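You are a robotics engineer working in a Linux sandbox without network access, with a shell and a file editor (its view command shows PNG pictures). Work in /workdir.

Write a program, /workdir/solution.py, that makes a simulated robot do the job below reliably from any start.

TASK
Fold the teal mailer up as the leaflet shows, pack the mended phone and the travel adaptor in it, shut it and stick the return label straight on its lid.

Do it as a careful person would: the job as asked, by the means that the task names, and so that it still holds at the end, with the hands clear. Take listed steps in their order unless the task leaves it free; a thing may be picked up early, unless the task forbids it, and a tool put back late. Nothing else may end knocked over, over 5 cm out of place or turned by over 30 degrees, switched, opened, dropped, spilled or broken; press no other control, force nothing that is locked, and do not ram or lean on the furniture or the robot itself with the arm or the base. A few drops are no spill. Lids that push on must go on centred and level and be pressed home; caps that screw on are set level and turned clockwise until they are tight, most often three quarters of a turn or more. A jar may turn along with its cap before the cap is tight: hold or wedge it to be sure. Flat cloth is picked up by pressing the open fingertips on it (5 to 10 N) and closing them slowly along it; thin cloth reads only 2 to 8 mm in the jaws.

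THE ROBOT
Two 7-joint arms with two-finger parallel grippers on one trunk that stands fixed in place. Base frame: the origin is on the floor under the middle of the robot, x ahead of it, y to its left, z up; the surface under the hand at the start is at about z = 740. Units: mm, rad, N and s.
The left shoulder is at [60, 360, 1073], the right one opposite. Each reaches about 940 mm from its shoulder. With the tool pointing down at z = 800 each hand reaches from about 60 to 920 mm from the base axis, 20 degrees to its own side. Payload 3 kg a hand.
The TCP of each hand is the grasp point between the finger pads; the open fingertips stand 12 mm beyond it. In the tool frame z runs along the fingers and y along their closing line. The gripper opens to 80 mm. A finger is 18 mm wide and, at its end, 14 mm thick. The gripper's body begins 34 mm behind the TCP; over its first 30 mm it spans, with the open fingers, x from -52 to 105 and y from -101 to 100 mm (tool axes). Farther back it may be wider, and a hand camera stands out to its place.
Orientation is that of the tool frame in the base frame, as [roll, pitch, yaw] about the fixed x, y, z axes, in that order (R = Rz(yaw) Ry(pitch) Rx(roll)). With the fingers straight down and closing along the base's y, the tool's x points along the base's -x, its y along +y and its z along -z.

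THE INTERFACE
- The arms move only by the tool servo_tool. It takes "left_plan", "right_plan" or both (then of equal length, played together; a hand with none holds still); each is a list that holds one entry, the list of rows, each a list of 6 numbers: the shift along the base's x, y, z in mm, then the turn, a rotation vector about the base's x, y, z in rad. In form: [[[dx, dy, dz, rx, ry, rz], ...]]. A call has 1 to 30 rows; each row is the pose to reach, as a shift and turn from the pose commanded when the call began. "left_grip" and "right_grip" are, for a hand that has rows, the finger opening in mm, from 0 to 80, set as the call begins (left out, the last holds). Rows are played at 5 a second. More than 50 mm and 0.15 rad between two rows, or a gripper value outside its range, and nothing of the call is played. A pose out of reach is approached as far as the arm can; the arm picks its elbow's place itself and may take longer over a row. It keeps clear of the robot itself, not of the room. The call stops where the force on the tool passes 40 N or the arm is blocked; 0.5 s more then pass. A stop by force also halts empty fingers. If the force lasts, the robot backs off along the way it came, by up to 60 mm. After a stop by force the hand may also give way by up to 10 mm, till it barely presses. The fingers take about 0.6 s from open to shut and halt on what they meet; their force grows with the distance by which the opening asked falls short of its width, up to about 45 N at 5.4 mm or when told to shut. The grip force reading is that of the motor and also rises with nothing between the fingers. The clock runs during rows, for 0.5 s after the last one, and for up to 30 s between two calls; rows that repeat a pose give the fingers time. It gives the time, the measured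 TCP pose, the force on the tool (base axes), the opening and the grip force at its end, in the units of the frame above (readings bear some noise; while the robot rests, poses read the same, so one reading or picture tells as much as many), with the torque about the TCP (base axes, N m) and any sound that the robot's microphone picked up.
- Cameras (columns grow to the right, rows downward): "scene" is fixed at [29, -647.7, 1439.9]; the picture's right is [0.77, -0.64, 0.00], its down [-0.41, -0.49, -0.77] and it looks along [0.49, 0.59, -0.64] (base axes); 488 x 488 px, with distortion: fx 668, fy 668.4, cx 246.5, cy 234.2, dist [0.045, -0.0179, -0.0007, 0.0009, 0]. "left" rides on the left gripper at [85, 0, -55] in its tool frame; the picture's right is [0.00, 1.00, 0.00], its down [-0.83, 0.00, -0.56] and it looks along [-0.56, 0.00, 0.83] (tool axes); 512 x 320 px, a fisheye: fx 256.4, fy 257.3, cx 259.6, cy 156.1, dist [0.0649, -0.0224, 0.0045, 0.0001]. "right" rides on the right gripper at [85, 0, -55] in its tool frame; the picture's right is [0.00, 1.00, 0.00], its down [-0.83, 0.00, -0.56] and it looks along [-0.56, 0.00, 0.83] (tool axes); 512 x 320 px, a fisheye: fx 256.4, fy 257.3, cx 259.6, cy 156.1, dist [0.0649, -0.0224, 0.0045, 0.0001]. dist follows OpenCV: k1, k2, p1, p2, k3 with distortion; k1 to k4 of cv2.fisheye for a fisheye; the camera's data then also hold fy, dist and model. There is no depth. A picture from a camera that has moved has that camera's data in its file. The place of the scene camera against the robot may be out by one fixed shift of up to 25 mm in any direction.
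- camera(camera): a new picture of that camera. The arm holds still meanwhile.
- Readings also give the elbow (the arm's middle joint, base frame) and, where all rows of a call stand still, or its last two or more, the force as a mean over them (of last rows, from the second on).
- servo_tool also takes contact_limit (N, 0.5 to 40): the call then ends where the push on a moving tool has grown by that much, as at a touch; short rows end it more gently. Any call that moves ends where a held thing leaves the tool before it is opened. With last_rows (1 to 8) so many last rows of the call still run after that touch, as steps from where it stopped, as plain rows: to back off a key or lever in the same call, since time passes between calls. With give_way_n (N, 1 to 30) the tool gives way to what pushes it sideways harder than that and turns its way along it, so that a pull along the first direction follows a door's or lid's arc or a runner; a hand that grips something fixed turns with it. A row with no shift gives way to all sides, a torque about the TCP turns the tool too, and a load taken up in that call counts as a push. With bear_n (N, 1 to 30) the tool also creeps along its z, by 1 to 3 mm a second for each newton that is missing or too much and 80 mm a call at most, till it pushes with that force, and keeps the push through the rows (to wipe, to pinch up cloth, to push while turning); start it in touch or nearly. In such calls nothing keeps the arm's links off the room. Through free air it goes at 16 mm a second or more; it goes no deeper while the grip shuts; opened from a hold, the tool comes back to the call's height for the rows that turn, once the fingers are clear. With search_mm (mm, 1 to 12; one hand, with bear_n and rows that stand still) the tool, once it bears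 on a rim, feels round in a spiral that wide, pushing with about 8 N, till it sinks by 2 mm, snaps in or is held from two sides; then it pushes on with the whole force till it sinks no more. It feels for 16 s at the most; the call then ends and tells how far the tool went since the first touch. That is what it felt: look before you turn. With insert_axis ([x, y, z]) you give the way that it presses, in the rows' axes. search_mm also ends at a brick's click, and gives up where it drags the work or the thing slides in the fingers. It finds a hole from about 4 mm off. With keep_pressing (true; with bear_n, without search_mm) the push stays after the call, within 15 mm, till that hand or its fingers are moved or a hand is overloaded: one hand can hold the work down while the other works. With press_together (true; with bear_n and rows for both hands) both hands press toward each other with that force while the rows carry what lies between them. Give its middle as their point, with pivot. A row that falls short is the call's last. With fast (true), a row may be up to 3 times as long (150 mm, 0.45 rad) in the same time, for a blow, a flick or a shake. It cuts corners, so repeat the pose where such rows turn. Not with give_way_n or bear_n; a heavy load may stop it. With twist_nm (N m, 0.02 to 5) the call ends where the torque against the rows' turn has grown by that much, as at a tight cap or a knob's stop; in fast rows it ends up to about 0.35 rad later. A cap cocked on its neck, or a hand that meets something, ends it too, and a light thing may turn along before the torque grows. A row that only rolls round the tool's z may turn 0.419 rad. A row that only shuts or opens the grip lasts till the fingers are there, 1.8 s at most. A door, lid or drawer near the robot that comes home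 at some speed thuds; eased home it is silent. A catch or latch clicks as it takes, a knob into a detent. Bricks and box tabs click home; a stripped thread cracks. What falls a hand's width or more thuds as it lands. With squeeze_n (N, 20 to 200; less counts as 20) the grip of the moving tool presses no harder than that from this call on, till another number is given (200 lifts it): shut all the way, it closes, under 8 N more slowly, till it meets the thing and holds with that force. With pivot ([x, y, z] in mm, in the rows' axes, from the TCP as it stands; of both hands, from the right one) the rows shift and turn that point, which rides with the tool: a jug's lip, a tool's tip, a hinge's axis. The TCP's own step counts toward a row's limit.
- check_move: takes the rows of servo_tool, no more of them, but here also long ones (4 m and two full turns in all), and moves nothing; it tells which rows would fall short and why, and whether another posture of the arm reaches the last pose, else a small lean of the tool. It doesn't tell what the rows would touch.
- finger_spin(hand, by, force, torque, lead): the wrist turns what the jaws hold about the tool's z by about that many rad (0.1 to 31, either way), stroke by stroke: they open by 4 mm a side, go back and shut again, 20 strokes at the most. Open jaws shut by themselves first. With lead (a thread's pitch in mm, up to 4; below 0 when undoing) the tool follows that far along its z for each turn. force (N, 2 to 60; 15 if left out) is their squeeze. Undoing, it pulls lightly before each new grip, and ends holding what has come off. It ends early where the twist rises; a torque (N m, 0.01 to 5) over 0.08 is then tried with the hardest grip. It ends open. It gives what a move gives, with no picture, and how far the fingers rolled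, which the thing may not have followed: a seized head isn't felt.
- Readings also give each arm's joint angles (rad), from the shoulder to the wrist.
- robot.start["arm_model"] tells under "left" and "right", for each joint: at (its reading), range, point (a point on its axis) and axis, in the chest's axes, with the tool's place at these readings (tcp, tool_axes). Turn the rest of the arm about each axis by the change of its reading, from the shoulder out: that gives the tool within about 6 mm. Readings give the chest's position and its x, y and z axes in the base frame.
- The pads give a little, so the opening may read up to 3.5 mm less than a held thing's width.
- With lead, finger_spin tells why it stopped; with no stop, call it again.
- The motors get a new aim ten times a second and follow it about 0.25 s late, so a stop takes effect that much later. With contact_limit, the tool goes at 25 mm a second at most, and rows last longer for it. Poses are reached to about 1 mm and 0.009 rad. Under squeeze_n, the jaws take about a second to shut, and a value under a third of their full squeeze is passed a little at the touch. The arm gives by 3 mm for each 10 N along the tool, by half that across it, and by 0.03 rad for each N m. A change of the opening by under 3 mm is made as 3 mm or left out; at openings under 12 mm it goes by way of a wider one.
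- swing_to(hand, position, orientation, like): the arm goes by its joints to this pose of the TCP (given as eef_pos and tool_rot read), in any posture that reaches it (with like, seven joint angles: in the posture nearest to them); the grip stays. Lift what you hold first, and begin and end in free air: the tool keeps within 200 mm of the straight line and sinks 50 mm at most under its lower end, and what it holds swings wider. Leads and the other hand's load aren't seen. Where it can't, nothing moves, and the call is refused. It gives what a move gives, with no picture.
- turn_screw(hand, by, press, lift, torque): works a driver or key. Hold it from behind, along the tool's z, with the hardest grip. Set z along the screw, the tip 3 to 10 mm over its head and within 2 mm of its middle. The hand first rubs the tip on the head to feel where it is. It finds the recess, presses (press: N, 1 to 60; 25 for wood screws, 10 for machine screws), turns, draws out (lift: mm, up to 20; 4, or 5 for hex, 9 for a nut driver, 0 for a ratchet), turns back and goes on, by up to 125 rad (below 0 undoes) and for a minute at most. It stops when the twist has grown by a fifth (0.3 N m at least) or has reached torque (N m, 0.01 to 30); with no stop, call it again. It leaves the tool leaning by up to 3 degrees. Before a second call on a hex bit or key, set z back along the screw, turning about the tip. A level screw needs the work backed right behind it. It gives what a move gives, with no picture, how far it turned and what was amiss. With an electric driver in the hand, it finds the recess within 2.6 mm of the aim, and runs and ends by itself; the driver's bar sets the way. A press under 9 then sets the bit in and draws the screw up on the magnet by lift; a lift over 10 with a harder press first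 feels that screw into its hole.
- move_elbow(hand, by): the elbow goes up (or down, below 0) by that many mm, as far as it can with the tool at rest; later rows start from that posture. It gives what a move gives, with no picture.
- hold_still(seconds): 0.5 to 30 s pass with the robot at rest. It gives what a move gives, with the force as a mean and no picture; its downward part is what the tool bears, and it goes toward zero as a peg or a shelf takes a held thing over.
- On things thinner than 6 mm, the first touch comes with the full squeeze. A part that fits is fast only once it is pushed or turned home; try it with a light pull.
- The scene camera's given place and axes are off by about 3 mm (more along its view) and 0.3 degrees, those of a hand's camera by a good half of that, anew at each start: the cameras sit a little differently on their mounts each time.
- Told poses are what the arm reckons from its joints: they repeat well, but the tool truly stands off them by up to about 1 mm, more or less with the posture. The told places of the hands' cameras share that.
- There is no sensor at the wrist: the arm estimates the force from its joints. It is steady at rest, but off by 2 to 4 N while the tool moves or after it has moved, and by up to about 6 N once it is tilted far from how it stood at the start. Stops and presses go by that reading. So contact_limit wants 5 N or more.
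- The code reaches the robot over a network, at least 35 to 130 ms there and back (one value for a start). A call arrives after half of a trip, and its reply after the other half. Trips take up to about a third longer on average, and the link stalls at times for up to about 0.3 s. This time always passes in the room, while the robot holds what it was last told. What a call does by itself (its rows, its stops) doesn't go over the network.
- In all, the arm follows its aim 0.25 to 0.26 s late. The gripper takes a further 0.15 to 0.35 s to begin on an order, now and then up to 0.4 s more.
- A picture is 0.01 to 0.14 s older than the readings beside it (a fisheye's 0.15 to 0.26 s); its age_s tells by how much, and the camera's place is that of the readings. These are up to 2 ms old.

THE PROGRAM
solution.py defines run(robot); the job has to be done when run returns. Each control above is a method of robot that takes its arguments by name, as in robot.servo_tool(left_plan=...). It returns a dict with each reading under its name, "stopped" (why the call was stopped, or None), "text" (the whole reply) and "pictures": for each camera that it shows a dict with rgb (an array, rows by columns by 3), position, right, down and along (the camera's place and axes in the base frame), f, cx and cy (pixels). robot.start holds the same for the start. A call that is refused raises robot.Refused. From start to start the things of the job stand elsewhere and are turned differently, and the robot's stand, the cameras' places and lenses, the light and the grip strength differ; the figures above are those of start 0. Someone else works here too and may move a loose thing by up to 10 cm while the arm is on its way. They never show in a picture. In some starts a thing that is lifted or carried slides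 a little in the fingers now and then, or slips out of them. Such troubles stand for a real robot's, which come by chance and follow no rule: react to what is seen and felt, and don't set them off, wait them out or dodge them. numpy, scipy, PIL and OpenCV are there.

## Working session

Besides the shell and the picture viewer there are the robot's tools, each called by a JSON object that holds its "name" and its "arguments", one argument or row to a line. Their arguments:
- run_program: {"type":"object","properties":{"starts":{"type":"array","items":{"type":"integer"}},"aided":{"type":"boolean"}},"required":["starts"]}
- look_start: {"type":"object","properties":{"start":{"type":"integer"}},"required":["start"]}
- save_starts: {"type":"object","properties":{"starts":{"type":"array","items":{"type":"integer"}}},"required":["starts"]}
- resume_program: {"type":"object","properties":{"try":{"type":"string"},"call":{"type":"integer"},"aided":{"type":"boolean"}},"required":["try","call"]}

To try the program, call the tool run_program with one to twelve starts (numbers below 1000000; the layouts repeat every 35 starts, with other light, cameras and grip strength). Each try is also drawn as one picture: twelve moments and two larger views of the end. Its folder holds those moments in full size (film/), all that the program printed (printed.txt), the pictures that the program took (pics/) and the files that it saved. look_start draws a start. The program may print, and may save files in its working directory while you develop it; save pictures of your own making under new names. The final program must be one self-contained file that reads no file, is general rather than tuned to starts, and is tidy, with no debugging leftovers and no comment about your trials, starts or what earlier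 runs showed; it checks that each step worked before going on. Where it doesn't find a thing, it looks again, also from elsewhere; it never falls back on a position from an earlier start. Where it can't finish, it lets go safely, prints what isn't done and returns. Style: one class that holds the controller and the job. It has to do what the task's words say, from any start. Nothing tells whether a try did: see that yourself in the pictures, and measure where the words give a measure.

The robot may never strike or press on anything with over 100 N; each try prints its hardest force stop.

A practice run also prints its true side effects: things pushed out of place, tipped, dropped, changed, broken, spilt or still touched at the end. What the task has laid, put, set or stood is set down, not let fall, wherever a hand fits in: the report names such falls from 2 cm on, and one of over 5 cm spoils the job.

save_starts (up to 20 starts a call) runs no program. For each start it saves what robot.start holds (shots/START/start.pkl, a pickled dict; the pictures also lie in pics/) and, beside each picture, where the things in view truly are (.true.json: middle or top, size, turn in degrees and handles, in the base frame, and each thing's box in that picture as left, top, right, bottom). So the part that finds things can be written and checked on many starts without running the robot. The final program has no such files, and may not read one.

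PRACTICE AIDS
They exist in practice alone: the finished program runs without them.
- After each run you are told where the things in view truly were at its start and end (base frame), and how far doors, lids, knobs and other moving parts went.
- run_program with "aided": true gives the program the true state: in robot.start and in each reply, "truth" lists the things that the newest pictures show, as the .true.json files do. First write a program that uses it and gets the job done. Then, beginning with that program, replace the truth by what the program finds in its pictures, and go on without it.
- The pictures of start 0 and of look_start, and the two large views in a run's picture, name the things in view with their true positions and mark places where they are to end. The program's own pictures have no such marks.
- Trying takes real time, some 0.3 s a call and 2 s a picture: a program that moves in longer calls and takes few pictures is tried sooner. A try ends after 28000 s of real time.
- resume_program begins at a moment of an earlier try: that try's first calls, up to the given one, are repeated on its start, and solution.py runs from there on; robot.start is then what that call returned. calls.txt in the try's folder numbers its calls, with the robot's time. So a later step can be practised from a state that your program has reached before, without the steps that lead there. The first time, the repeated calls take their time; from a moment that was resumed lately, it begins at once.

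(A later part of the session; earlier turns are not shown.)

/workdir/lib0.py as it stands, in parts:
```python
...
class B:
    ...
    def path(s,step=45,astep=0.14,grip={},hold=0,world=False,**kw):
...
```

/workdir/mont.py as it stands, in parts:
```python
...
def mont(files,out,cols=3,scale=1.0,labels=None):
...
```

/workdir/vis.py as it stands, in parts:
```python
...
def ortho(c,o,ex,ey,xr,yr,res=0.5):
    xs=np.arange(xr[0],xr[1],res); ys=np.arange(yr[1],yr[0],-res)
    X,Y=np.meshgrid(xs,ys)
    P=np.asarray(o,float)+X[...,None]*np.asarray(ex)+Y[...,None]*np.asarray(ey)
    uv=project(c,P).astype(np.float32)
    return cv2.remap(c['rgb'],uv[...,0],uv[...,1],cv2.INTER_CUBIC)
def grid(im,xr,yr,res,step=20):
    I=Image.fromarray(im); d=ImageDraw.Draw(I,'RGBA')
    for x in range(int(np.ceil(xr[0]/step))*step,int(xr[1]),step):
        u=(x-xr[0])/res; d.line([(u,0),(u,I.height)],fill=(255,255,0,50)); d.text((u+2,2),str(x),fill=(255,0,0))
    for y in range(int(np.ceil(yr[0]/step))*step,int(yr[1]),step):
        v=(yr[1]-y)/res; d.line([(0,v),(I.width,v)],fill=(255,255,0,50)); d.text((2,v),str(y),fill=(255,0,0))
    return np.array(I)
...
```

View /workdir/v/m1.png

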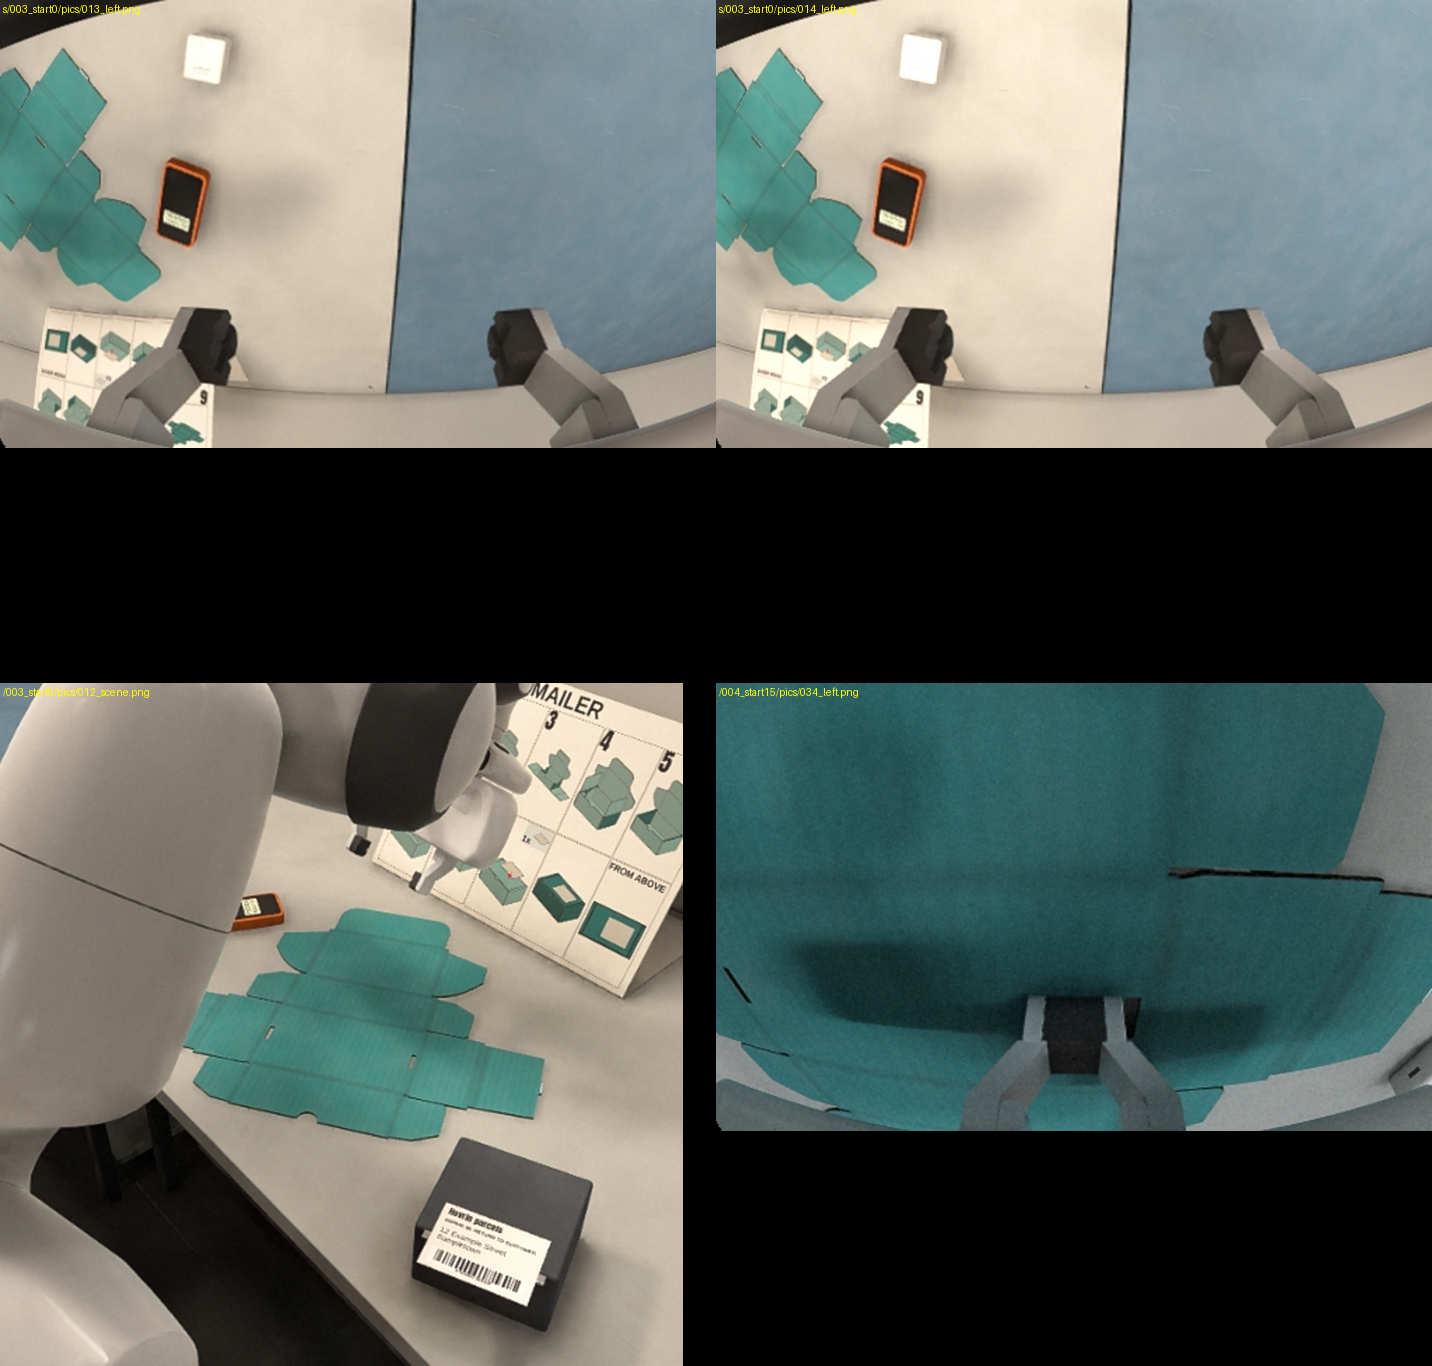

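```bash
cd /workdir; cat > sim.py <<'E'
"""My own rough offline model (floating hands + creased card) for designing motions."""
import numpy as np, mujoco, cv2, copy, pickle
from scipy.spatial.transform import Rotation as Rot
from scipy.spatial import ConvexHull
D=np.pi/180
def rect(x0,x1,y0,y1): return [(x0,y0),(x1,y0),(x1,y1),(x0,y1)]
def mir(p,sx,sy=1): return [(sx*x,sy*y) for x,y in p]
EAR=[(84.9,55),(132,55),(132,100),(107,112),(84.9,112)]
WING=[(76.9,117),(85,118),(100,126),(115,141),(130,160),(130,189),(76.9,206)]
PAN=[('base',None,None,None,rect(-88.3,88.3,-51.5,51.5),0),
 ('F','base',(0,-51.5),(-1,0,0),rect(-86,86,-114,-51.5),172),('B','base',(0,51.5),(1,0,0),rect(-86,86,51.5,114.5),172),
 ('L','B',(0,114.5),(1,0,0),rect(-78,78,114.5,214.1),156),
 ('K','L',(0,214.1),(1,0,0),[(-71.5,214.1),(71.5,214.1),(71.5,254),(67,265),(56,270),(-56,270),(-67,265),(-71.5,254)],143)]
for n,s in(('l',-1),('r',1)):
    ax=(0,-s,0)
    PAN+=[(n+'fe','F',(s*84.9,0),ax,mir(EAR,s,-1),57),(n+'be','B',(s*84.9,0),ax,mir(EAR,s),57),(n+'W','L',(s*76.9,0),ax,mir(WING,s),89),
      (n+'O','base',(s*88.3,0),ax,mir(rect(88.3,151.3,-53,53),s),106),(n+'T',n+'O',(s*151.3,0),ax,mir(rect(151.3,158.1,-48.5,48.5),s),97),
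      (n+'I',n+'T',(s*158.1,0),ax,mir([(158.1,-48.5),(219.2,-45.5),(219.2,45.5),(158.1,48.5)],s),97)]
LONG={'F':'front wall','B':'back wall','L':'lid','K':'tuck flap'}
for n,w in(('l','left '),('r','right ')): LONG.update({n+'fe':w+'front ear',n+'be':w+'back ear',n+'W':w+'lid wing',n+'O':w+'outer wall',n+'T':w+'wall top',n+'I':w+'inner wall'})
def f(v,k=1e-3): return ' '.join('%.6g'%(x*k) for x in np.ravel(v))
def build(edge,kc,mu,rng):
    A=[]; 
    def mesh(n,v): A.append(f'<mesh name="{n}" vertex="{f(v)}"/>')
    def body(name):
        _,par,pv,ax,poly,L=next(p for p in PAN if p[0]==name)
        mesh(name,[(x,y,z) for x,y in poly for z in(-1.5,1.5)])
        lo,hi=rng.get(name.lstrip('lr'),(-100,175))
        j='<freejoint name="base"/>' if par is None else f'<joint name="{name}" pos="{f(pv+(0,))}" axis="{f(ax,1)}" stiffness="{kc*L/1000}" damping="{kc*L/1000*0.03}" armature="2e-5" range="{lo} {hi}" solreflimit="0.004 1" solimplimit="0.99 0.999 0.001"/>'
        return f'<body name="{name}">{j}<geom name="{name}" type="mesh" mesh="{name}" density="170" friction="{mu}" rgba="0.2 0.65 0.62 1"/>'+''.join(body(p[0]) for p in PAN if p[1]==name)+'</body>'
    blank=body('base')
    for s,n in((1,'a'),(-1,'b')):
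        mesh('fin'+n,[(x*w,s*y,z) for x in(-1,1) for w,y,z in((8.5,1,12),(8.5,12,12),(9,.8,7),(9,14,7),(10.5,.8,-36),(10.5,26,-36))])
    mesh('palm',[(x*a,y*b,z) for x in(-1,1) for y in(-1,1) for a,b,z in((14,98,-34),(20,101,-42),(22,101,-80),(32,35,-100),(30,35,-70))])
    H=''
    for h in('left','right'):
        sl=''.join(f'<joint name="{h}{i}" type="slide" axis="{f(np.eye(3)[i],1)}" stiffness="3300" damping="120"/>' for i in range(3))
        fg=''.join(f'<body gravcomp="1"><inertial pos="0 0 0" mass="0.1" diaginertia="1e-5 1e-5 1e-5"/><joint name="{h}f{n}" type="slide" axis="0 {s} 0" damping="60" armature="0.2" range="0 0.04"/><geom name="{h}_fin{n}" class="h" type="mesh" mesh="fin{n}" friction="0.3" rgba=".5 .5 .5 1"/><geom name="{h}_pad{n}" class="h" type="box" pos="0 {s*0.002} 0.002" size="0.008 0.002 0.009" friction="1.0" rgba=".1 .1 .1 1"/></body>' for s,n in((1,'a'),(-1,'b')))
        H+=f'''<body name="{h}" gravcomp="1"><inertial pos="0 0 0" mass="1.5" diaginertia=".01 .01 .01"/>{sl}<joint name="{h}r" type="ball" stiffness="33" damping="1"/>
        <geom name="{h}_palm" class="h" type="mesh" mesh="palm" rgba=".9 .9 .9 1"/><geom name="{h}_cam" class="h" type="box" pos=".085 0 -.055" euler="0 -34 0" size=".015 .015 .015" rgba=".2 .2 .2 1"/>
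        <geom name="{h}_stick" class="h" type="capsule" fromto=".02 0 -.085 .08 0 -.065" size=".006" rgba=".2 .2 .2 1"/>
        <geom name="{h}_l7" class="h" type="cylinder" pos="0 0 -.16" size=".05 .06" rgba=".9 .9 .9 1"/>{fg}</body>'''
    x=f'''<mujoco><option timestep="0.001" integrator="implicitfast" cone="elliptic" impratio="5"/><default><geom solref="0.004 1" solimp="0.98 0.999 0.001" friction="0.3"/><default class="h"><geom contype="2" conaffinity="1" mass="0"/></default></default>
    <asset>{''.join(A)}</asset><worldbody><geom name="table" type="box" pos="{edge/1000+.4} 0 .72" size=".4 .8 .02" friction="{mu}" rgba=".8 .77 .7 1"/>{blank}{H}
    <body name="phone" pos="1.05 .6 .748"><freejoint name="phone"/><geom name="phone" type="box" size=".0285 .06 .008" mass=".16" friction=".5" rgba=".9 .4 .1 1"/></body>
    <body name="adaptor" pos="1.05 .4 .751"><freejoint name="adaptor"/><geom name="adaptor" type="box" size=".021 .023 .011" mass=".05" friction=".5" rgba="1 1 1 1"/></body></worldbody>
    <equality>{''.join(f'<joint joint1="{h}fa" joint2="{h}fb" solref="0.004 1" solimp="0.99 0.999 0.001"/>' for h in('left','right'))}
    {''.join(f'<connect name="{n}tab" site1="{n}t1" site2="{n}t2" active="false" solref="0.01 1"/>' for n in 'lr')}</equality>
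    <actuator>{''.join(f'<position name="{h}" joint="{h}fa" kp="33000" forcerange="-90 90"/>' for h in('left','right'))}</actuator></mujoco>'''
    for n,s in(('l',-1),('r',1)):
        x=x.replace(f'<geom name="{n}I" ',f'<site name="{n}t1" pos="{f((s*219.5,0,0))}"/><geom name="{n}I" ').replace('<geom name="base" ',f'<site name="{n}t2" pos="{f((s*81.5,0,1.6))}"/><geom name="base" ')
    return mujoco.MjModel.from_xml_string(x)
class Refused(Exception): pass
class Sim:
    Refused=Refused
    def __init__(s,pos=(520,100),yaw=-90,edge=380,ang={},sets={},kc=2.0,mu=0.4,rng={},hands=None):
        s.m=m=build(edge,kc,mu,rng); s.d=d=mujoco.MjData(m); s.names=[p[0] for p in PAN[1:]]; s.edge=edge
        s.qa=np.array([m.joint(n).qposadr[0] for n in s.names]); s.pk=np.zeros(len(s.qa)); s.frames=[]; s.film_dt=0; s.next=0; s.touch={}
        s.put('base',(pos[0],pos[1],741.5),yaw)
        for n,a in {**ang,**sets}.items(): m.qpos_spring[m.joint(n).qposadr[0]]=a*D
        for n,a in ang.items(): d.joint(n).qpos=a*D
        R=np.diag([-1.,1,-1]); s.cmd=hands or {'left':(np.array([500,450,1050.]),R),'right':(np.array([500,-300,1050.]),R)}; s.g={'left':80,'right':80}
        for h in s.cmd:
            s.aim(h,*s.cmd[h]); a=m.joint(h+'0').qposadr[0]; d.qpos[a:a+7]=m.qpos_spring[a:a+7]; d.qpos[a+7:a+9]=.04; d.actuator(h).ctrl=.04
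        mujoco.mj_forward(m,d); s.latch(); s.run(0.3); s.start=s.reply(); s.start['truth']=s.truth()
    def put(s,n,p,yaw): s.d.joint(n).qpos=np.r_[np.array(p)/1000,np.cos(yaw*D/2),0,0,np.sin(yaw*D/2)]
    def aim(s,h,p,R):
        a=s.m.joint(h+'0').qposadr[0]; q=Rot.from_matrix(R).as_quat(); s.m.qpos_spring[a:a+7]=np.r_[p/1000,q[3],q[:3]]
    def pose(s,h): b=s.d.body(h); return b.xpos*1000,b.xmat.reshape(3,3).copy()
    def force(s,h):
        a=s.m.joint(h+'0').qposadr[0]; return s.d.qfrc_constraint[s.m.joint(h+'0').dofadr[0]:][:3].copy()
    def tab(s,n): return s.d.body('base').xmat.reshape(3,3).T@(s.d.site(n+'t1').xpos-s.d.site(n+'t2').xpos)*1000
    def latch(s):
        for n in 'lr':
            t=s.tab(n); i=s.m.equality(n+'tab').id
            if not s.d.eq_active[i] and abs(t[0])<1.2 and t[2]<1.5: s.d.eq_active[i]=1; s.sound='click'
    def tick(s):
        m,d=s.m,s.d
        for h in s.g:
            c=d.actuator(h).ctrl; q=d.joint(h+'fa').qpos[0]; c[0]=np.clip(c[0]+np.clip(s.g[h]/2000-(0.0027 if s.g[h]==0 else 0)-c[0],-.0013,.0013),q-.0028,q+.0028)
        mujoco.mj_step(m,d,20); q=d.qpos[s.qa]; r=m.qpos_spring[s.qa]; Y=10*D
        r=np.where(r>=0,np.maximum(r,.56*(q-Y)),np.maximum(r,np.minimum(q-Y,.56*(q-Y))) ); r=np.where(r<=0,np.minimum(r,.56*(q+Y)),np.minimum(r,np.maximum(q+Y,.56*(q+Y))) if s.back else r)
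        m.qpos_spring[s.qa]=r; s.latch(); F=np.zeros(6)
        for i,c in enumerate(d.contact):
            a,b=m.geom(c.geom[0]).name,m.geom(c.geom[1]).name
            if '_' in a+b: mujoco.mj_contactForce(m,d,i,F); k='~'.join(sorted((a,b),key=lambda n:'_' not in n)).replace('left_','<').replace('right_','>'); s.touch[k]=max(s.touch.get(k,0),F[0])
        if s.film_dt and d.time>=s.next: s.next=d.time+s.film_dt; s.snap()
    back=False; sound=None
    def snap(s,tag=''): s.frames.append((s.d.time,s.d.geom_xpos.copy(),s.d.geom_xmat.copy(),tag))
    def run(s,t):
        for i in range(int(round(t/.02))): s.tick()
    def reply(s,stopped=None):
        r={'stopped':stopped,'text':(s.sound or ''),'clock':s.d.time,'pictures':{}}; s.sound=None
        for h in s.g:
            p,R=s.pose(h); r.update({h+'_eef_pos':p.tolist(),h+'_tool_rot':Rot.from_matrix(R).as_euler('xyz').tolist(),h+'_ft_force':s.force(h).tolist(),h+'_ft_torque':[0,0,0],h+'_width':round(float(s.d.joint(h+'fa').qpos[0]*2000),1),h+'_joint angles':[0]*7})
        return r
    def truth(s):
        T=[]
        for n,l in(('base','teal mailer'),('phone','mended phone'),('adaptor','travel adaptor')):
            b=s.d.body(n); R=b.xmat.reshape(3,3); T.append({'name':l,'centre':(b.xpos*1000).tolist(),'yaw':np.arctan2(R[1,0],R[0,0])/D,'tilt':np.arccos(min(1,R[2,2]))/D})
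        return T+[{'name':'teal mailer '+LONG[n],'now':s.d.qpos[a]/D} for n,a in zip(s.names,s.qa)]
    def camera(s,camera): return {'pictures':{camera:None},'truth':s.truth()}
    def hold_still(s,seconds): s.run(min(seconds,2)); return s.reply()
    def servo_tool(s,left_plan=None,right_plan=None,left_grip=None,right_grip=None,contact_limit=None,**kw):
        P={h:p[0] for h,p in(('left',left_plan),('right',right_plan)) if p}; c0=dict(s.cmd); F0={h:s.force(h) for h in P}; stop=None
        for h,g in(('left',left_grip),('right',right_grip)):
            if g is not None: s.g[h]=g
        prev={h:np.zeros(6) for h in P}
        for k in range(len(next(iter(P.values())))):
            n=10 if not contact_limit else max(10,int(max(np.linalg.norm(np.array(P[h][k][:3])-prev[h][:3]) for h in P)*2))
            for i in range(n):
                for h in P:
                    v=prev[h]+(np.array(P[h][k])-prev[h])*(i+1)/n; s.cmd[h]=(c0[h][0]+v[:3],Rot.from_rotvec(v[3:]).as_matrix()@c0[h][1]); s.aim(h,*s.cmd[h])
                s.tick()
                for h in P:
                    e=np.linalg.norm(s.force(h))
                    if min(e,3.3*np.linalg.norm(s.pose(h)[0]-s.cmd[h][0]))>40: stop=f'force {h} {e:.0f}'
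                    if contact_limit and np.linalg.norm(s.force(h)-F0[h])>contact_limit: stop='touch'
                if stop: break
            if stop: break
            prev={h:np.array(P[h][k]) for h in P}
        if stop:
            for h in P: s.cmd[h]=s.pose(h); s.aim(h,*s.cmd[h])
        s.run(0.5); return s.reply(stop)
    def contacts(s,lim=0.3):
        o=' '.join(f'{k}:{v:.0f}' for k,v in sorted(s.touch.items()) if v>lim); s.touch={}; return o
    def draw(s,fr,az,el,ctr,scale,size):
        m=s.m; W,Hh=size; img=np.full((Hh,W,3),40,np.uint8); Z=np.full((Hh,W),-1e9)
        e=np.array([np.cos(az*D)*np.cos(el*D),np.sin(az*D)*np.cos(el*D),np.sin(el*D)]); r=np.array([-np.sin(az*D),np.cos(az*D),0]); u=np.cross(e,r); B=np.array([r,-u,e])
        if not hasattr(s,'hull'):
            s.hull=[]
            for g in range(m.ngeom):
                t,z=m.geom_type[g],m.geom_size[g]
                if t==7: i=m.geom_dataid[g]; v=m.mesh_vert[m.mesh_vertadr[i]:][:m.mesh_vertnum[i]].astype(float)
                elif t==6: v=np.array([(a,b,c) for a in(-1,1) for b in(-1,1) for c in(-1,1)])*z
                else: v=np.array([(z[0]*np.cos(a),z[0]*np.sin(a),c*z[1]) for a in np.arange(10)*36*D for c in(-1,1)])
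                h=ConvexHull(v); G={}
                for sx,eq in zip(h.simplices,h.equations): G.setdefault(tuple(np.round(eq[:3],3)+0),set()).update(sx)
                s.hull.append((v,[(np.array(k),list(i)) for k,i in G.items()]))
        Yy,Xx=np.mgrid[:Hh,:W]
        for g,(v,F) in enumerate(s.hull):
            R=fr[2][g].reshape(3,3); q=((v@R.T+fr[1][g])*1000-ctr)@B.T*scale+[W/2,Hh/2,0]
            for n,idx in F:
                nw=R@n; nc=B@nw
                if nc[2]<0.02: continue
                pts=cv2.convexHull((q[idx,:2]*16).astype(np.int32)); mk=np.zeros((Hh,W),np.uint8); cv2.fillConvexPoly(mk,pts,1,shift=4); cv2.polylines(mk,[pts],True,2,shift=4)
                yy,xx=np.nonzero(mk); p0=q[idx[0]]; z=np.clip(p0[2]-(nc[0]*(xx-p0[0])+nc[1]*(yy-p0[1]))/nc[2],q[idx,2].min(),q[idx,2].max()); k=z>Z[yy,xx]; yy,xx=yy[k],xx[k]; Z[yy,xx]=z[k]
                col=m.geom_rgba[g,:3]*255*(.62+.38*nw@np.array([-.4,.35,.85])); img[yy,xx]=np.where((mk[yy,xx]==2)[:,None],col*.55,col)
        cv2.putText(img,f'{fr[0]:.1f} {fr[3]}',(3,13),0,.45,(255,255,0),1); return img
    def film(s,out,views,ctr,scale=1.1,size=(330,270),cols=4,frames=None):
        from PIL import Image
        L=[s.draw(fr,az,el,np.array(ctr,float),scale,size) for fr in frames or s.frames for az,el in views]; L+=[L[0]*0]*(-len(L)%cols)
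        Image.fromarray(np.vstack([np.hstack(L[i:i+cols]) for i in range(0,len(L),cols)])).save(out)
E
cat > ctl.py <<'E'
import numpy as np, cv2, time
from scipy.spatial.transform import Rotation as Rot
np.set_printoptions(precision=1,suppress=True,linewidth=200)
D=np.pi/180
def V(*a): return np.array(a,float)
def at(x=0,y=0,z=0):
    T=np.eye(4); T[:3,3]=x,y,z; return T
def turn(v):
    T=np.eye(4); T[:3,:3]=Rot.from_rotvec(v).as_matrix(); return T
def rx(a): return turn([a*D,0,0])
def ry(a): return turn([0,a*D,0])
def rz(a): return turn([0,0,a*D])
inv=np.linalg.inv
DOWN=np.diag([-1.,1,-1,1])
def tool(cam,tilt=0): return rz(cam-180)@ry(tilt)@DOWN
def put(p,R,off=(0,0,12)): return at(*p)@R@at(*-V(*off))
def mirror(T,s): return np.diag([s,1,1,1.])@T@np.diag([1,s,1,1.])
def sind(a): return np.sin(a*D)
def cosd(a): return np.cos(a*D)
SH={'teal mailer ':'','front wall':'F','back wall':'B','left ':'l','right ':'r','front ear':'fe','back ear':'be','outer wall':'O','wall top':'T','inner wall':'I','lid wing':'W','tuck flap':'K','lid':'L'}
class Halt(Exception): pass
class Ctl:
    def __init__(s,robot):
        s.r=robot; s.last=robot.start; s.n=0; s.cmd={h:s.pose(h) for h in('left','right')}; s.box=at(0,0,740); s.th={}; s.local=hasattr(robot,'tick')
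        for t in robot.start.get('truth') or []: s.th[t['name']]=t
    def pose(s,h):
        T=at(*s.last[h+'_eef_pos']); T[:3,:3]=Rot.from_euler('xyz',s.last[h+'_tool_rot']).as_matrix(); return T
    def frame(s):
        m=s.th['teal mailer']; s.box=at(m['centre'][0],m['centre'][1],740)@rz(m['yaw'])
    def here(s,h): return inv(s.box)@s.cmd[h]
    def go(s,step=45,astep=8,grip={},hold=0,world=False,**kw):
        T={h:kw.pop(h) for h in('left','right') if h in kw}
        T={h:[q if world else s.box@q for q in ([w] if isinstance(w,np.ndarray) else w)] for h,w in T.items()}
        for h in grip: T.setdefault(h,[s.cmd[h]])
        rows={h:[] for h in T}; cur={h:s.cmd[h] for h in T}
        for k in range(max(len(w) for w in T.values())):
            n=1; d={}
            for h,w in T.items():
                Q=w[min(k,len(w)-1)]; d[h]=(Q[:3,3]-cur[h][:3,3],Rot.from_matrix(Q[:3,:3]@cur[h][:3,:3].T).as_rotvec())
                n=max(n,int(np.ceil(np.linalg.norm(d[h][0])/step-1e-6)),int(np.ceil(np.linalg.norm(d[h][1])/D/astep-1e-6)))
            for h,(dp,v) in d.items():
                for i in range(1,n+1):
                    Q=turn(v*i/n)@cur[h]; Q[:3,3]=cur[h][:3,3]+dp*i/n; rows[h].append(Q)
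                cur[h]=rows[h][-1]
        for h in T: rows[h]+=[rows[h][-1]]*hold
        N=len(rows[h]); i=0
        while i<N:
            m=min(N-i,20 if N-i>30 else 30); a={}
            rel=lambda h,Q:np.r_[Q[:3,3]-s.cmd[h][:3,3],Rot.from_matrix(Q[:3,:3]@s.cmd[h][:3,:3].T).as_rotvec()]
            while m>1 and max(np.linalg.norm(rel(h,Q)[3:]) for h in T for Q in rows[h][i:i+m])>2.9: m-=1
            for h in T:
                a[h+'_plan']=[[rel(h,Q).tolist() for Q in rows[h][i:i+m]]]
                if h in grip: a[h+'_grip']=grip[h]
            s.last=s.r.servo_tool(**a,**kw); s.n+=1; i+=m
            short='out of reach' in s.last['text']
            for h in T: s.cmd[h]=s.pose(h) if s.last['stopped'] or short or 'bear_n' in kw else rows[h][i-1]
            ex=[l[:300] for l in s.last['text'].split('\n') if l and not l.startswith(('left_','right_','chest','clock','left joints allow','right joints allow','stops so'))]
            if ex: print('   #',s.n,ex)
            if short or s.last['stopped']:
                if short or 'contact_limit' not in kw: raise Halt(s.last['stopped'])
                break
        return s.last
    def st(s,*hs,tag=''):
        R=s.box[:3,:3].T
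        print(f'[{s.n}]',tag,*[x for h in hs for x in (h[0],'p',(inv(s.box)@s.pose(h))[:3,3],'e',R@(s.pose(h)-s.cmd[h])[:3,3],'F',R@s.last[h+'_ft_force'],'w',s.last[h+'_width'])])
    def ang(s,*cams,tag=''):
        seen={}
        for c in cams or ['scene']:
            s.n+=1
            for t in s.r.camera(camera=c).get('truth') or []: seen[t['name']]=t
        s.th.update(seen); o=[]
        for n,t in sorted(seen.items()):
            if 'now' in t and abs(t['now'])>1.5:
                for a,b in SH.items(): n=n.replace(a,b)
                o.append(f"{n}={t['now']:.0f}")
        m=seen.get('teal mailer')
        if m: o+=['| base',str((inv(s.box)@np.r_[m['centre'],1])[:3]),f"yaw {m['yaw']:.1f} tilt {m['tilt']:.0f}"]
        if s.local: o+=['|',s.r.contacts()]; s.r.snap(tag)
        print(f'[{s.n}]',tag,' '.join(o))
E
cat > t1.py <<'E'
from sim import *; from ctl import *
import sys
t0=time.time()
r=Sim(ang=dict(F=76,B=76,rfe=85,rbe=85)); b=Ctl(r); b.frame(); b.ang(tag='start')
b.go(left=at(-40,-51.5,150)@ry(-15)@tool(0),right=put((260,0,60),tool(180,50)),grip={'left':40,'right':0}); b.ang()
print(time.time()-t0, r.d.time)
r.film('v/m1.png',[(180,0),(200,35)],(520,100,820),scale=.7); print(time.time()-t0)
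E
python3 t1.py
```

```text
[1] start B=75 F=76 rbe=85 rfe=85 | base [-0.   0.   1.5] yaw -90.0 tilt 0 | 
[3]  B=75 F=76 rbe=85 rfe=85 | base [0.  0.  1.6] yaw -90.0 tilt 0 | 
0.49177002906799316 3.3999999999997366
0.8016977310180664
```

View /workdir/v/m1.png

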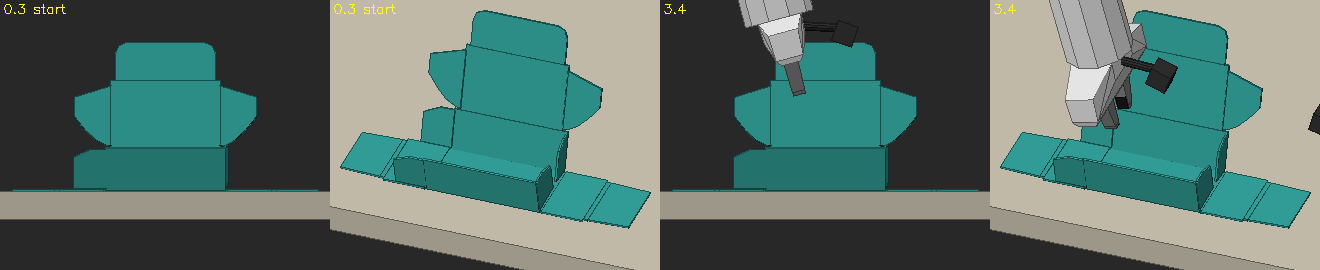

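```bash
cd /workdir; cat > /tmp/a.py <<'E'
import sys,pickle; sys.path.insert(0,'/workdir')
from vis import *; import mont
L=[]
for s in [7,9,13,14,17,19,21,24,28,32,34,2]:
    st=pickle.load(open(f'shots/{s}/start.pkl','rb')); ims=[]
    for n in('left','right'):
        c=st['pictures'][n]; ims.append(ortho(c,(0,0,740),(0,-1,0),(1,0,0),(-750,650),(200,1100),3.0))
    c=st['pictures']['scene']; sc=ortho(c,(0,0,740),(0,-1,0),(1,0,0),(-750,650),(200,1100),3.0)
    a=ims[0].copy(); m=np.zeros(a.shape[:2],bool); m[:,250:]=True; m&=ims[1].sum(2)>0; m|=a.sum(2)==0; a[m]=ims[1][m]
    m=a.sum(2)==0; a[m]=sc[m]
    L.append(grid(a,(-750,650),(200,1100),3.0,100))
mont.mont(L,'v/m1.png',3,1.0,[str(s) for s in [7,9,13,14,17,19,21,24,28,32,34,2]])
E
python3 /tmp/a.py
```

```text
(no output)
```

View /workdir/v/m1.png

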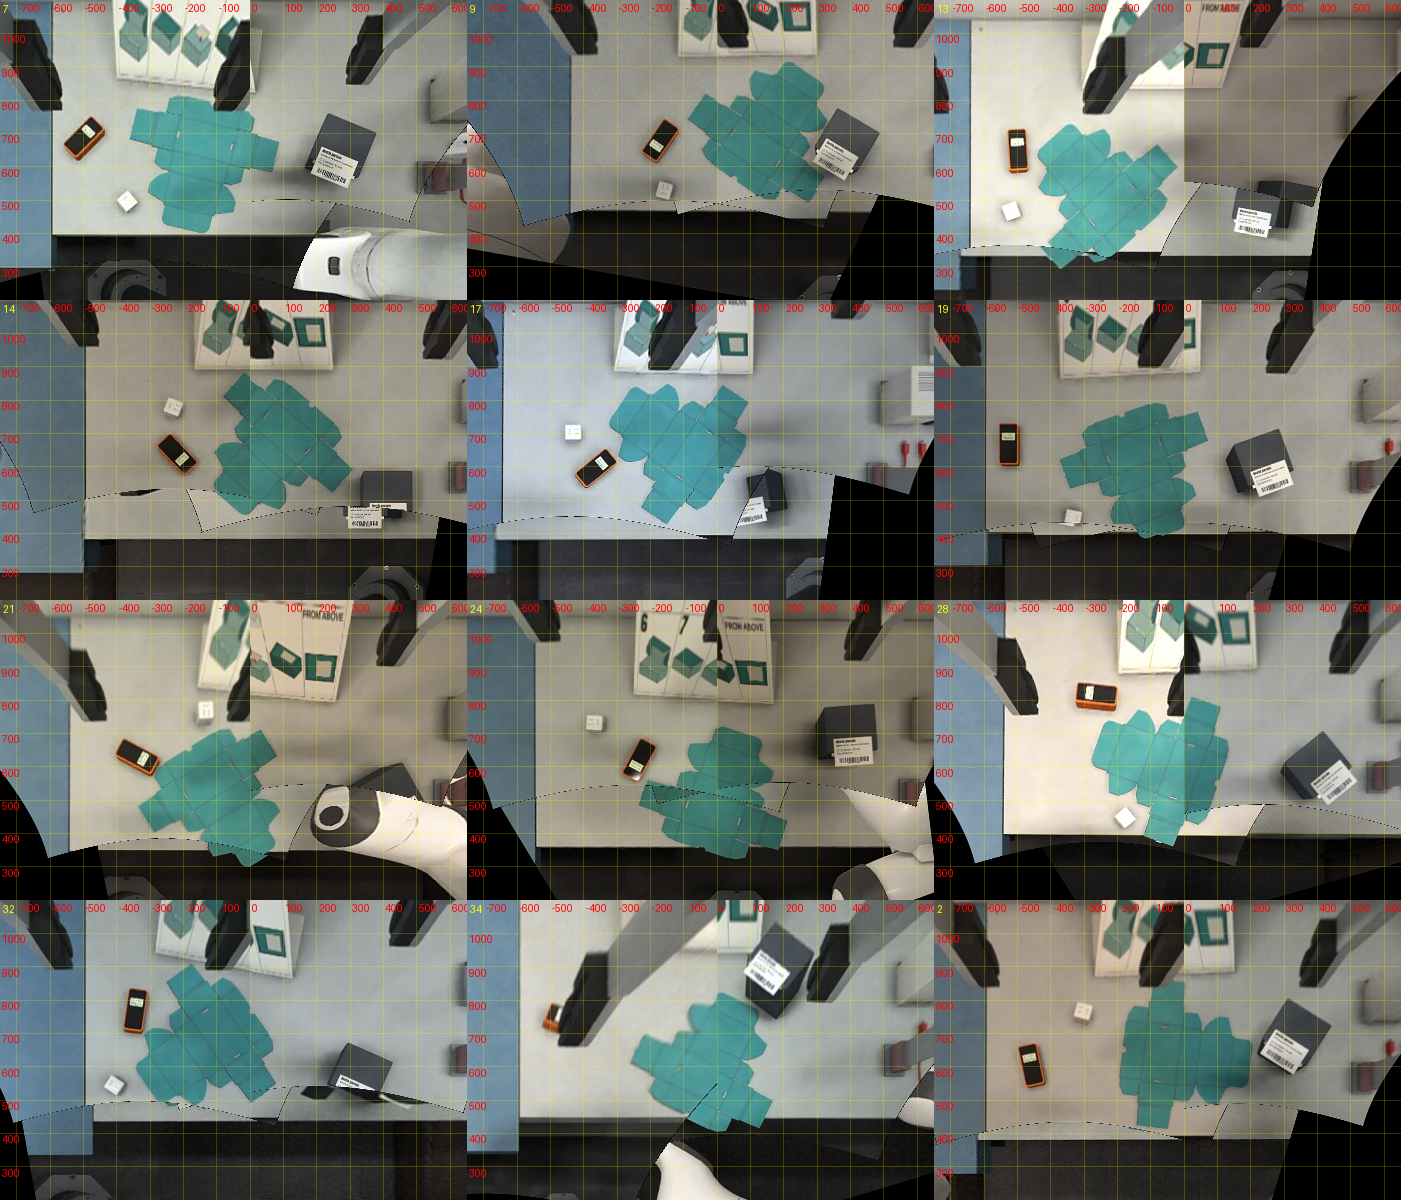

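```bash
cd /workdir; cat > e2.py <<'E'
def run(robot):
    b=Ctl(robot); b.frame(); E=398
    R=tool(90); P=lambda z:put((0,20,z),R)
    b.go(left=P(150)); b.go(left=P(9)); b.go(left=P(-0.5),step=2); b.st('left')
    goal=at(E+200,139,740)@rz(90); b.box=goal; b.go(left=P(-0.5),step=15,astep=4); b.st('left'); b.ang('left')
    b.box=at(E+110,139,740)@rz(90); b.go(left=P(-0.5),step=15,astep=4); b.st('left'); b.go(left=P(150)); b.ang('left'); b.frame()
    RL=tool(60,-35)
    b.go(left=put((30,195,120),RL,(9,0,12)),grip={'left':0,'right':0})
    RH=tool(0,50); H=lambda z:put((-60,80,z),RH,(-9,0,12))
    b.go(right=H(150)); b.go(right=H(9)); b.go(right=H(-4),step=2); b.st('right')
    b.go(left=put((30,195,10),RL,(9,0,12)))
    Q=lambda a:put((30,114.5+85*cosd(a)-1.5*sind(a),1.5+85*sind(a)+1.5*cosd(a)),RL,(9,0,12))
    a0=0
    for a in(-15,-30,-45,-60):
        b.go(left=[Q(x) for x in np.arange(a0,a-1,-3)],hold=1); b.st('left',tag=a); b.ang('left'); a0=a
    b.go(left=[Q(x) for x in np.arange(a0,6,5)],hold=1); b.ang('left')
E
cat ctl.py e2.py > solution.py
```

```text
(no output)
```

{"name": "run_program", "arguments": {
  "starts": [7],
  "aided": true
}}

```text
start 7: the program crashed; ended at 7 s after 6 calls; force stops 0; side effects: ret box is still touched; ret box back is still touched; picture: runs/021_start7/film.png
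truly, at the start (base frame, mm): teal mailer middle [679.0, 139.0, 741.0], turned 77.0 degrees; mended phone middle [676.0, 495.0, 748.0], turned 45.0 degrees; teal mailer inside top [675.0, 140.0, 743.0], turned 77.0 degrees; travel adaptor middle [489.0, 369.0, 751.0], turned 130.0 degrees; return label middle [573.0, -215.0, 815.0], turned -112.0 degrees; label feeder middle [621.0, -234.0, 777.0], turned -112.0 degrees; teal mailer left inner wall middle [636.0, -45.0, 741.0], turned to -0.0 degrees (shut 90.0, open 0.0); teal mailer left wall top middle [644.0, -12.0, 741.0], turned to -0.0 degrees (shut 90.0, open 0.0); teal mailer left outer wall middle [651.0, 22.0, 741.0], turned to -0.0 degrees (shut 90.0, open 0.0); teal mailer left back ear middle [575.0, 53.0, 741.0], turned to 0.0 degrees (shut 90.0, open 0.0); teal mailer left front ear middle [734.0, 16.0, 741.0], turned to -0.0 degrees (shut 90.0, open 0.0); teal mailer left lid wing middle [496.0, 79.0, 741.0], turned to 0.0 degrees (shut 90.0, open 0.0); teal mailer tuck flap middle [443.0, 194.0, 741.0], turned to -0.0 degrees (shut 90.0, open 0.0); teal mailer right lid wing middle [541.0, 274.0, 741.0], turned to 0.0 degrees (shut 90.0, open 0.0); teal mailer back wall middle [598.0, 158.0, 741.0], turned to -0.0 degrees (shut 90.0, open 0.0); teal mailer front wall middle [759.0, 120.0, 741.0], turned to 0.0 degrees (shut 90.0, open 0.0)
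truly, at the end (base frame, mm): teal mailer middle [625.0, 141.0, 741.0], turned 85.0 degrees; mended phone middle [676.0, 495.0, 748.0], turned 45.0 degrees; teal mailer inside top [621.0, 142.0, 743.0], turned 85.0 degrees; travel adaptor middle [489.0, 369.0, 751.0], turned 130.0 degrees; return label middle [573.0, -215.0, 815.0], turned -112.0 degrees; teal mailer back wall middle [542.0, 148.0, 741.0], turned to -0.0 degrees (shut 90.0, open 0.0); teal mailer left back ear middle [535.0, 41.0, 742.0], turned to 0.0 degrees (shut 90.0, open 0.0); teal mailer lid middle [461.0, 155.0, 742.0], turned to 0.0 degrees (shut 90.0, open 0.0); teal mailer right back ear middle [553.0, 255.0, 742.0], turned to 0.0 degrees (shut 90.0, open 0.0); teal mailer left outer wall middle [615.0, 22.0, 742.0], turned to 0.0 degrees (shut 90.0, open 0.0); teal mailer front wall middle [708.0, 134.0, 742.0], turned to 0.0 degrees (shut 90.0, open 0.0); teal mailer right outer wall middle [635.0, 261.0, 742.0], turned to 0.0 degrees (shut 90.0, open 0.0); teal mailer left lid wing middle [453.0, 55.0, 742.0], turned to 0.0 degrees (shut 90.0, open 0.0); teal mailer left wall top middle [612.0, -13.0, 742.0], turned to 0.0 degrees (shut 90.0, open 0.0); teal mailer right lid wing middle [470.0, 255.0, 742.0], turned to 0.0 degrees (shut 90.0, open 0.0); teal mailer left front ear middle [698.0, 27.0, 742.0], turned to 0.0 degrees (shut 90.0, open 0.0)
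truly, parts that move: teal mailer left inner wall turns from 90 (shut) to 0 (open) degrees: -0 at the start, -0 to -0 on the way, -0 at the end; teal mailer left wall top turns from 90 (shut) to 0 (open) degrees: -0 at the start, -0 to -0 on the way, 0 at the end; teal mailer left outer wall turns from 90 (shut) to 0 (open) degrees: -0 at the start, -0 to -0 on the way, 0 at the end; teal mailer left back ear turns from 90 (shut) to 0 (open) degrees: 0 at the start, 0 to 0 on the way, 0 at the end; teal mailer left front ear turns from 90 (shut) to 0 (open) degrees: -0 at the start, -0 to -0 on the way, 0 at the end; teal mailer left lid wing turns from 90 (shut) to 0 (open) degrees: 0 at the start, 0 to 0 on the way, 0 at the end; teal mailer tuck flap turns from 90 (shut) to 0 (open) degrees: -0 at the start, -0 to -0 on the way, -0 at the end; teal mailer right lid wing turns from 90 (shut) to 0 (open) degrees: 0 at the start, 0 to 0 on the way, 0 at the end
[3]  l p [-0.2 19.5 15.8] e [-0.2 -0.5  4.3] F [1.9 4.1 8.6] w 79.8
[4]  l p [-0.2 18.3 15.9] e [-0.2 -1.7  4.4] F [-0.5 -2.1  3.9] w 80.0
Traceback (most recent call last):
  File "solution.py", line 84, in run
    goal=at(E+200,139,740)@rz(90); b.box=goal; b.go(left=P(-0.5),step=15,astep=4); b.st('left'); b.ang('left')
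                                                                                                 ~~~~~^^^^^^^^
  File "solution.py", line 78, in ang
    if s.local: o+=['|',s.r.contacts()]; s.r.snap(tag)
                        ~~~~~~~~~~~~^^
Refused: no such method
```

```bash
cd /workdir; sed -i "s/s.local=hasattr(robot,'tick')/s.local=type(robot).__name__=='Sim'/" ctl.py; cat > e2.py <<'E'
def run(robot):
    b=Ctl(robot); b.frame(); E=398
    def test(tag,R,off,g,z,d,rot=0,p=(0,0),step=15):
        P=lambda z,d=(0,0),a=0:at(*d)@put((*p,z),rz(a)@R,off)
        b.go(left=P(90),grip={'left':g}); b.go(left=P(8)); b.go(left=P(z),step=2)
        b.go(left=P(z,d,rot),step=step,astep=4); b.st('left'); b.go(left=P(90,d,rot)); y=b.th['teal mailer']['yaw']; b.ang('left',tag=f'{tag} {d} {rot} from {y}'); b.frame()
    test('open',tool(90),(0,0,12),80,-0.5,(0,50))
    test('open light',tool(90),(0,0,12),80,2,(0,-50))
    test('open hard',tool(90),(0,0,12),80,-4,(0,50))
    test('shut',tool(90),(0,0,12),0,-0.5,(0,-50))
    test('tilt15',tool(90,15),(-9,0,12),0,-0.5,(0,50))
    test('tilt40',tool(90,40),(-9,0,12),0,-0.5,(0,-50))
    test('slow',tool(90),(0,0,12),80,-0.5,(0,50),step=4)
    test('inner turn',tool(180),(0,0,12),70,-0.5,(0,0),-20,p=(190,0))
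E
cat ctl.py e2.py > solution.py
```

```text
(no output)
```

{"name": "run_program", "arguments": {
  "starts": [7],
  "aided": true
}}

```text
start 7: the program crashed; ended at 19 s after 16 calls; force stops 1, the hardest at 40 N; side effects: ret box is still touched; picture: runs/022_start7/film.png
truly, at the start (base frame, mm): teal mailer middle [679.0, 139.0, 741.0], turned 77.0 degrees; mended phone middle [676.0, 495.0, 748.0], turned 45.0 degrees; teal mailer inside top [675.0, 140.0, 743.0], turned 77.0 degrees; travel adaptor middle [489.0, 369.0, 751.0], turned 130.0 degrees; return label middle [573.0, -215.0, 815.0], turned -112.0 degrees; label feeder middle [621.0, -234.0, 777.0], turned -112.0 degrees; teal mailer left inner wall middle [636.0, -45.0, 741.0], turned to -0.0 degrees (shut 90.0, open 0.0); teal mailer left wall top middle [644.0, -12.0, 741.0], turned to -0.0 degrees (shut 90.0, open 0.0); teal mailer left outer wall middle [651.0, 22.0, 741.0], turned to -0.0 degrees (shut 90.0, open 0.0); teal mailer left back ear middle [575.0, 53.0, 741.0], turned to 0.0 degrees (shut 90.0, open 0.0); teal mailer left front ear middle [734.0, 16.0, 741.0], turned to -0.0 degrees (shut 90.0, open 0.0); teal mailer left lid wing middle [496.0, 79.0, 741.0], turned to 0.0 degrees (shut 90.0, open 0.0); teal mailer tuck flap middle [443.0, 194.0, 741.0], turned to -0.0 degrees (shut 90.0, open 0.0); teal mailer right lid wing middle [541.0, 274.0, 741.0], turned to 0.0 degrees (shut 90.0, open 0.0); teal mailer back wall middle [598.0, 158.0, 741.0], turned to -0.0 degrees (shut 90.0, open 0.0); teal mailer front wall middle [759.0, 120.0, 741.0], turned to 0.0 degrees (shut 90.0, open 0.0)
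truly, at the end (base frame, mm): teal mailer middle [632.0, 149.0, 741.0], turned 77.0 degrees; mended phone middle [676.0, 495.0, 748.0], turned 45.0 degrees; teal mailer inside top [628.0, 150.0, 743.0], turned 77.0 degrees; travel adaptor middle [489.0, 369.0, 751.0], turned 130.0 degrees; return label middle [573.0, -215.0, 815.0], turned -112.0 degrees; teal mailer back wall middle [551.0, 167.0, 742.0], turned to 0.0 degrees (shut 90.0, open 0.0); teal mailer front wall middle [712.0, 131.0, 742.0], turned to 0.1 degrees (shut 90.0, open 0.0); teal mailer left outer wall middle [605.0, 32.0, 742.0], turned to 0.0 degrees (shut 90.0, open 0.0); teal mailer right outer wall middle [658.0, 266.0, 742.0], turned to 0.0 degrees (shut 90.0, open 0.0); teal mailer left back ear middle [528.0, 62.0, 742.0], turned to 0.1 degrees (shut 90.0, open 0.0); teal mailer right back ear middle [576.0, 272.0, 742.0], turned to 0.1 degrees (shut 90.0, open 0.0); teal mailer left front ear middle [688.0, 26.0, 742.0], turned to 0.0 degrees (shut 90.0, open 0.0); teal mailer right front ear middle [735.0, 236.0, 742.0], turned to 0.1 degrees (shut 90.0, open 0.0); teal mailer left wall top middle [597.0, -2.0, 742.0], turned to 0.0 degrees (shut 90.0, open 0.0); teal mailer right wall top middle [666.0, 300.0, 742.0], turned to 0.0 degrees (shut 90.0, open 0.0); teal mailer lid middle [471.0, 185.0, 742.0], turned to -0.0 degrees (shut 90.0, open 0.0)
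truly, parts that move: teal mailer left inner wall turns from 90 (shut) to 0 (open) degrees: -0 at the start, -0 to -0 on the way, 0 at the end; teal mailer left wall top turns from 90 (shut) to 0 (open) degrees: -0 at the start, -0 to -0 on the way, 0 at the end; teal mailer left outer wall turns from 90 (shut) to 0 (open) degrees: -0 at the start, -0 to -0 on the way, 0 at the end; teal mailer left back ear turns from 90 (shut) to 0 (open) degrees: 0 at the start, 0 to 0.1 on the way, 0.1 at the end; teal mailer left front ear turns from 90 (shut) to 0 (open) degrees: -0 at the start, -0 to -0 on the way, 0 at the end; teal mailer left lid wing turns from 90 (shut) to 0 (open) degrees: 0 at the start, 0 to 0 on the way, 0 at the end; teal mailer tuck flap turns from 90 (shut) to 0 (open) degrees: -0 at the start, -0 to -0 on the way, -0 at the end; teal mailer right lid wing turns from 90 (shut) to 0 (open) degrees: 0 at the start, 0 to 0 on the way, 0 at the end
[4]  l p [-0.1 48.7 15.8] e [-0.1 -1.3  4.3] F [ 2.  -2.3  4.6] w 80.0
[6] open (0, 50) 0 from 77.0 | base [-0.6 33.7  1. ] yaw 77.0 tilt 0
[10]  l p [  0.1 -49.7  15.8] e [0.1 0.3 1.8] F [1.1 1.2 5.8] w 80.0
[12] open light (0, -50) 0 from 77.0 | base [  0.1 -22.6   2. ] yaw 77.0 tilt 0
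   # 16 ['stopped in row 4 (left hand): the force on the tool passed its limit at 40 N (the readings are from after the stop); the commanded pose is now the measured one']
Traceback (most recent call last):
  File "solution.py", line 88, in run
    test('open hard',tool(90),(0,0,12),80,-4,(0,50))
    ~~~~^^^^^^^^^^^^^^^^^^^^^^^^^^^^^^^^^^^^^^^^^^^^
  File "solution.py", line 85, in test
    b.go(left=P(z,d,rot),step=step,astep=4); b.st('left'); b.go(left=P(90,d,rot)); y=b.th['teal mailer']['yaw']; b.ang('left',tag=f'{tag} {d} {rot} from {y}'); b.frame()
    ~~~~^^^^^^^^^^^^^^^^^^^^^^^^^^^^^^^^^^^
  File "solution.py", line 60, in go
    if short or 'contact_limit' not in kw: raise Halt(s.last['stopped'])
                                           ^^^^^^^^^^^^^^^^^^^^^^^^^^^^^
<run_path>.Halt: stopped in row 4 (left hand): the force on the tool passed its limit at 40 N (the readings are from after the stop); the commanded pose is now the measured one
```

```bash
cd /workdir; cat > e2.py <<'E'
def run(robot):
    b=Ctl(robot); b.frame(); E=398
    def test(tag,R,off,g,z,d,rot=0,p=(0,0),step=15,**kw):
        P=lambda z,d=(0,0),a=0:at(*d)@put((*p,z),rz(a)@R,off)
        b.go(left=P(90),grip={'left':g}); b.go(left=P(8)); b.go(left=P(z),step=2,hold=2); b.st('left')
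        try: b.go(left=P(z,d,rot),step=step,astep=4,**kw)
        except Halt: pass
        b.st('left'); b.go(left=P(90,d,rot)); y=b.th['teal mailer']['yaw']; b.ang('left',tag=f'{tag} {d} {rot} from {y}'); b.frame()
    test('shut',tool(90),(0,0,12),0,0,(0,50))
    test('tilt15',tool(90,15),(-9,0,12),0,-0.5,(0,-50))
    test('tilt45',tool(90,45),(-9,0,12),0,-1.5,(0,-40))
    test('tilt45',tool(90,45),(-9,0,12),0,-1.5,(0,50))
    test('tilt-30',tool(90,-30),(9,0,12),0,-1,(0,50))
    test('slow',tool(90),(0,0,12),80,0,(0,-40),step=3)
    test('bear',tool(90),(0,0,12),80,1,(0,50),bear_n=10)
    test('side',tool(90),(0,0,12),80,0,(50,0))
    test('edge',tool(90),(0,0,12),80,0,(0,55),p=(0,-128))
    test('edge hi',tool(90),(0,0,12),80,1.8,(0,35),p=(0,-128))
E
cat ctl.py e2.py > solution.py
```

```text
(no output)
```

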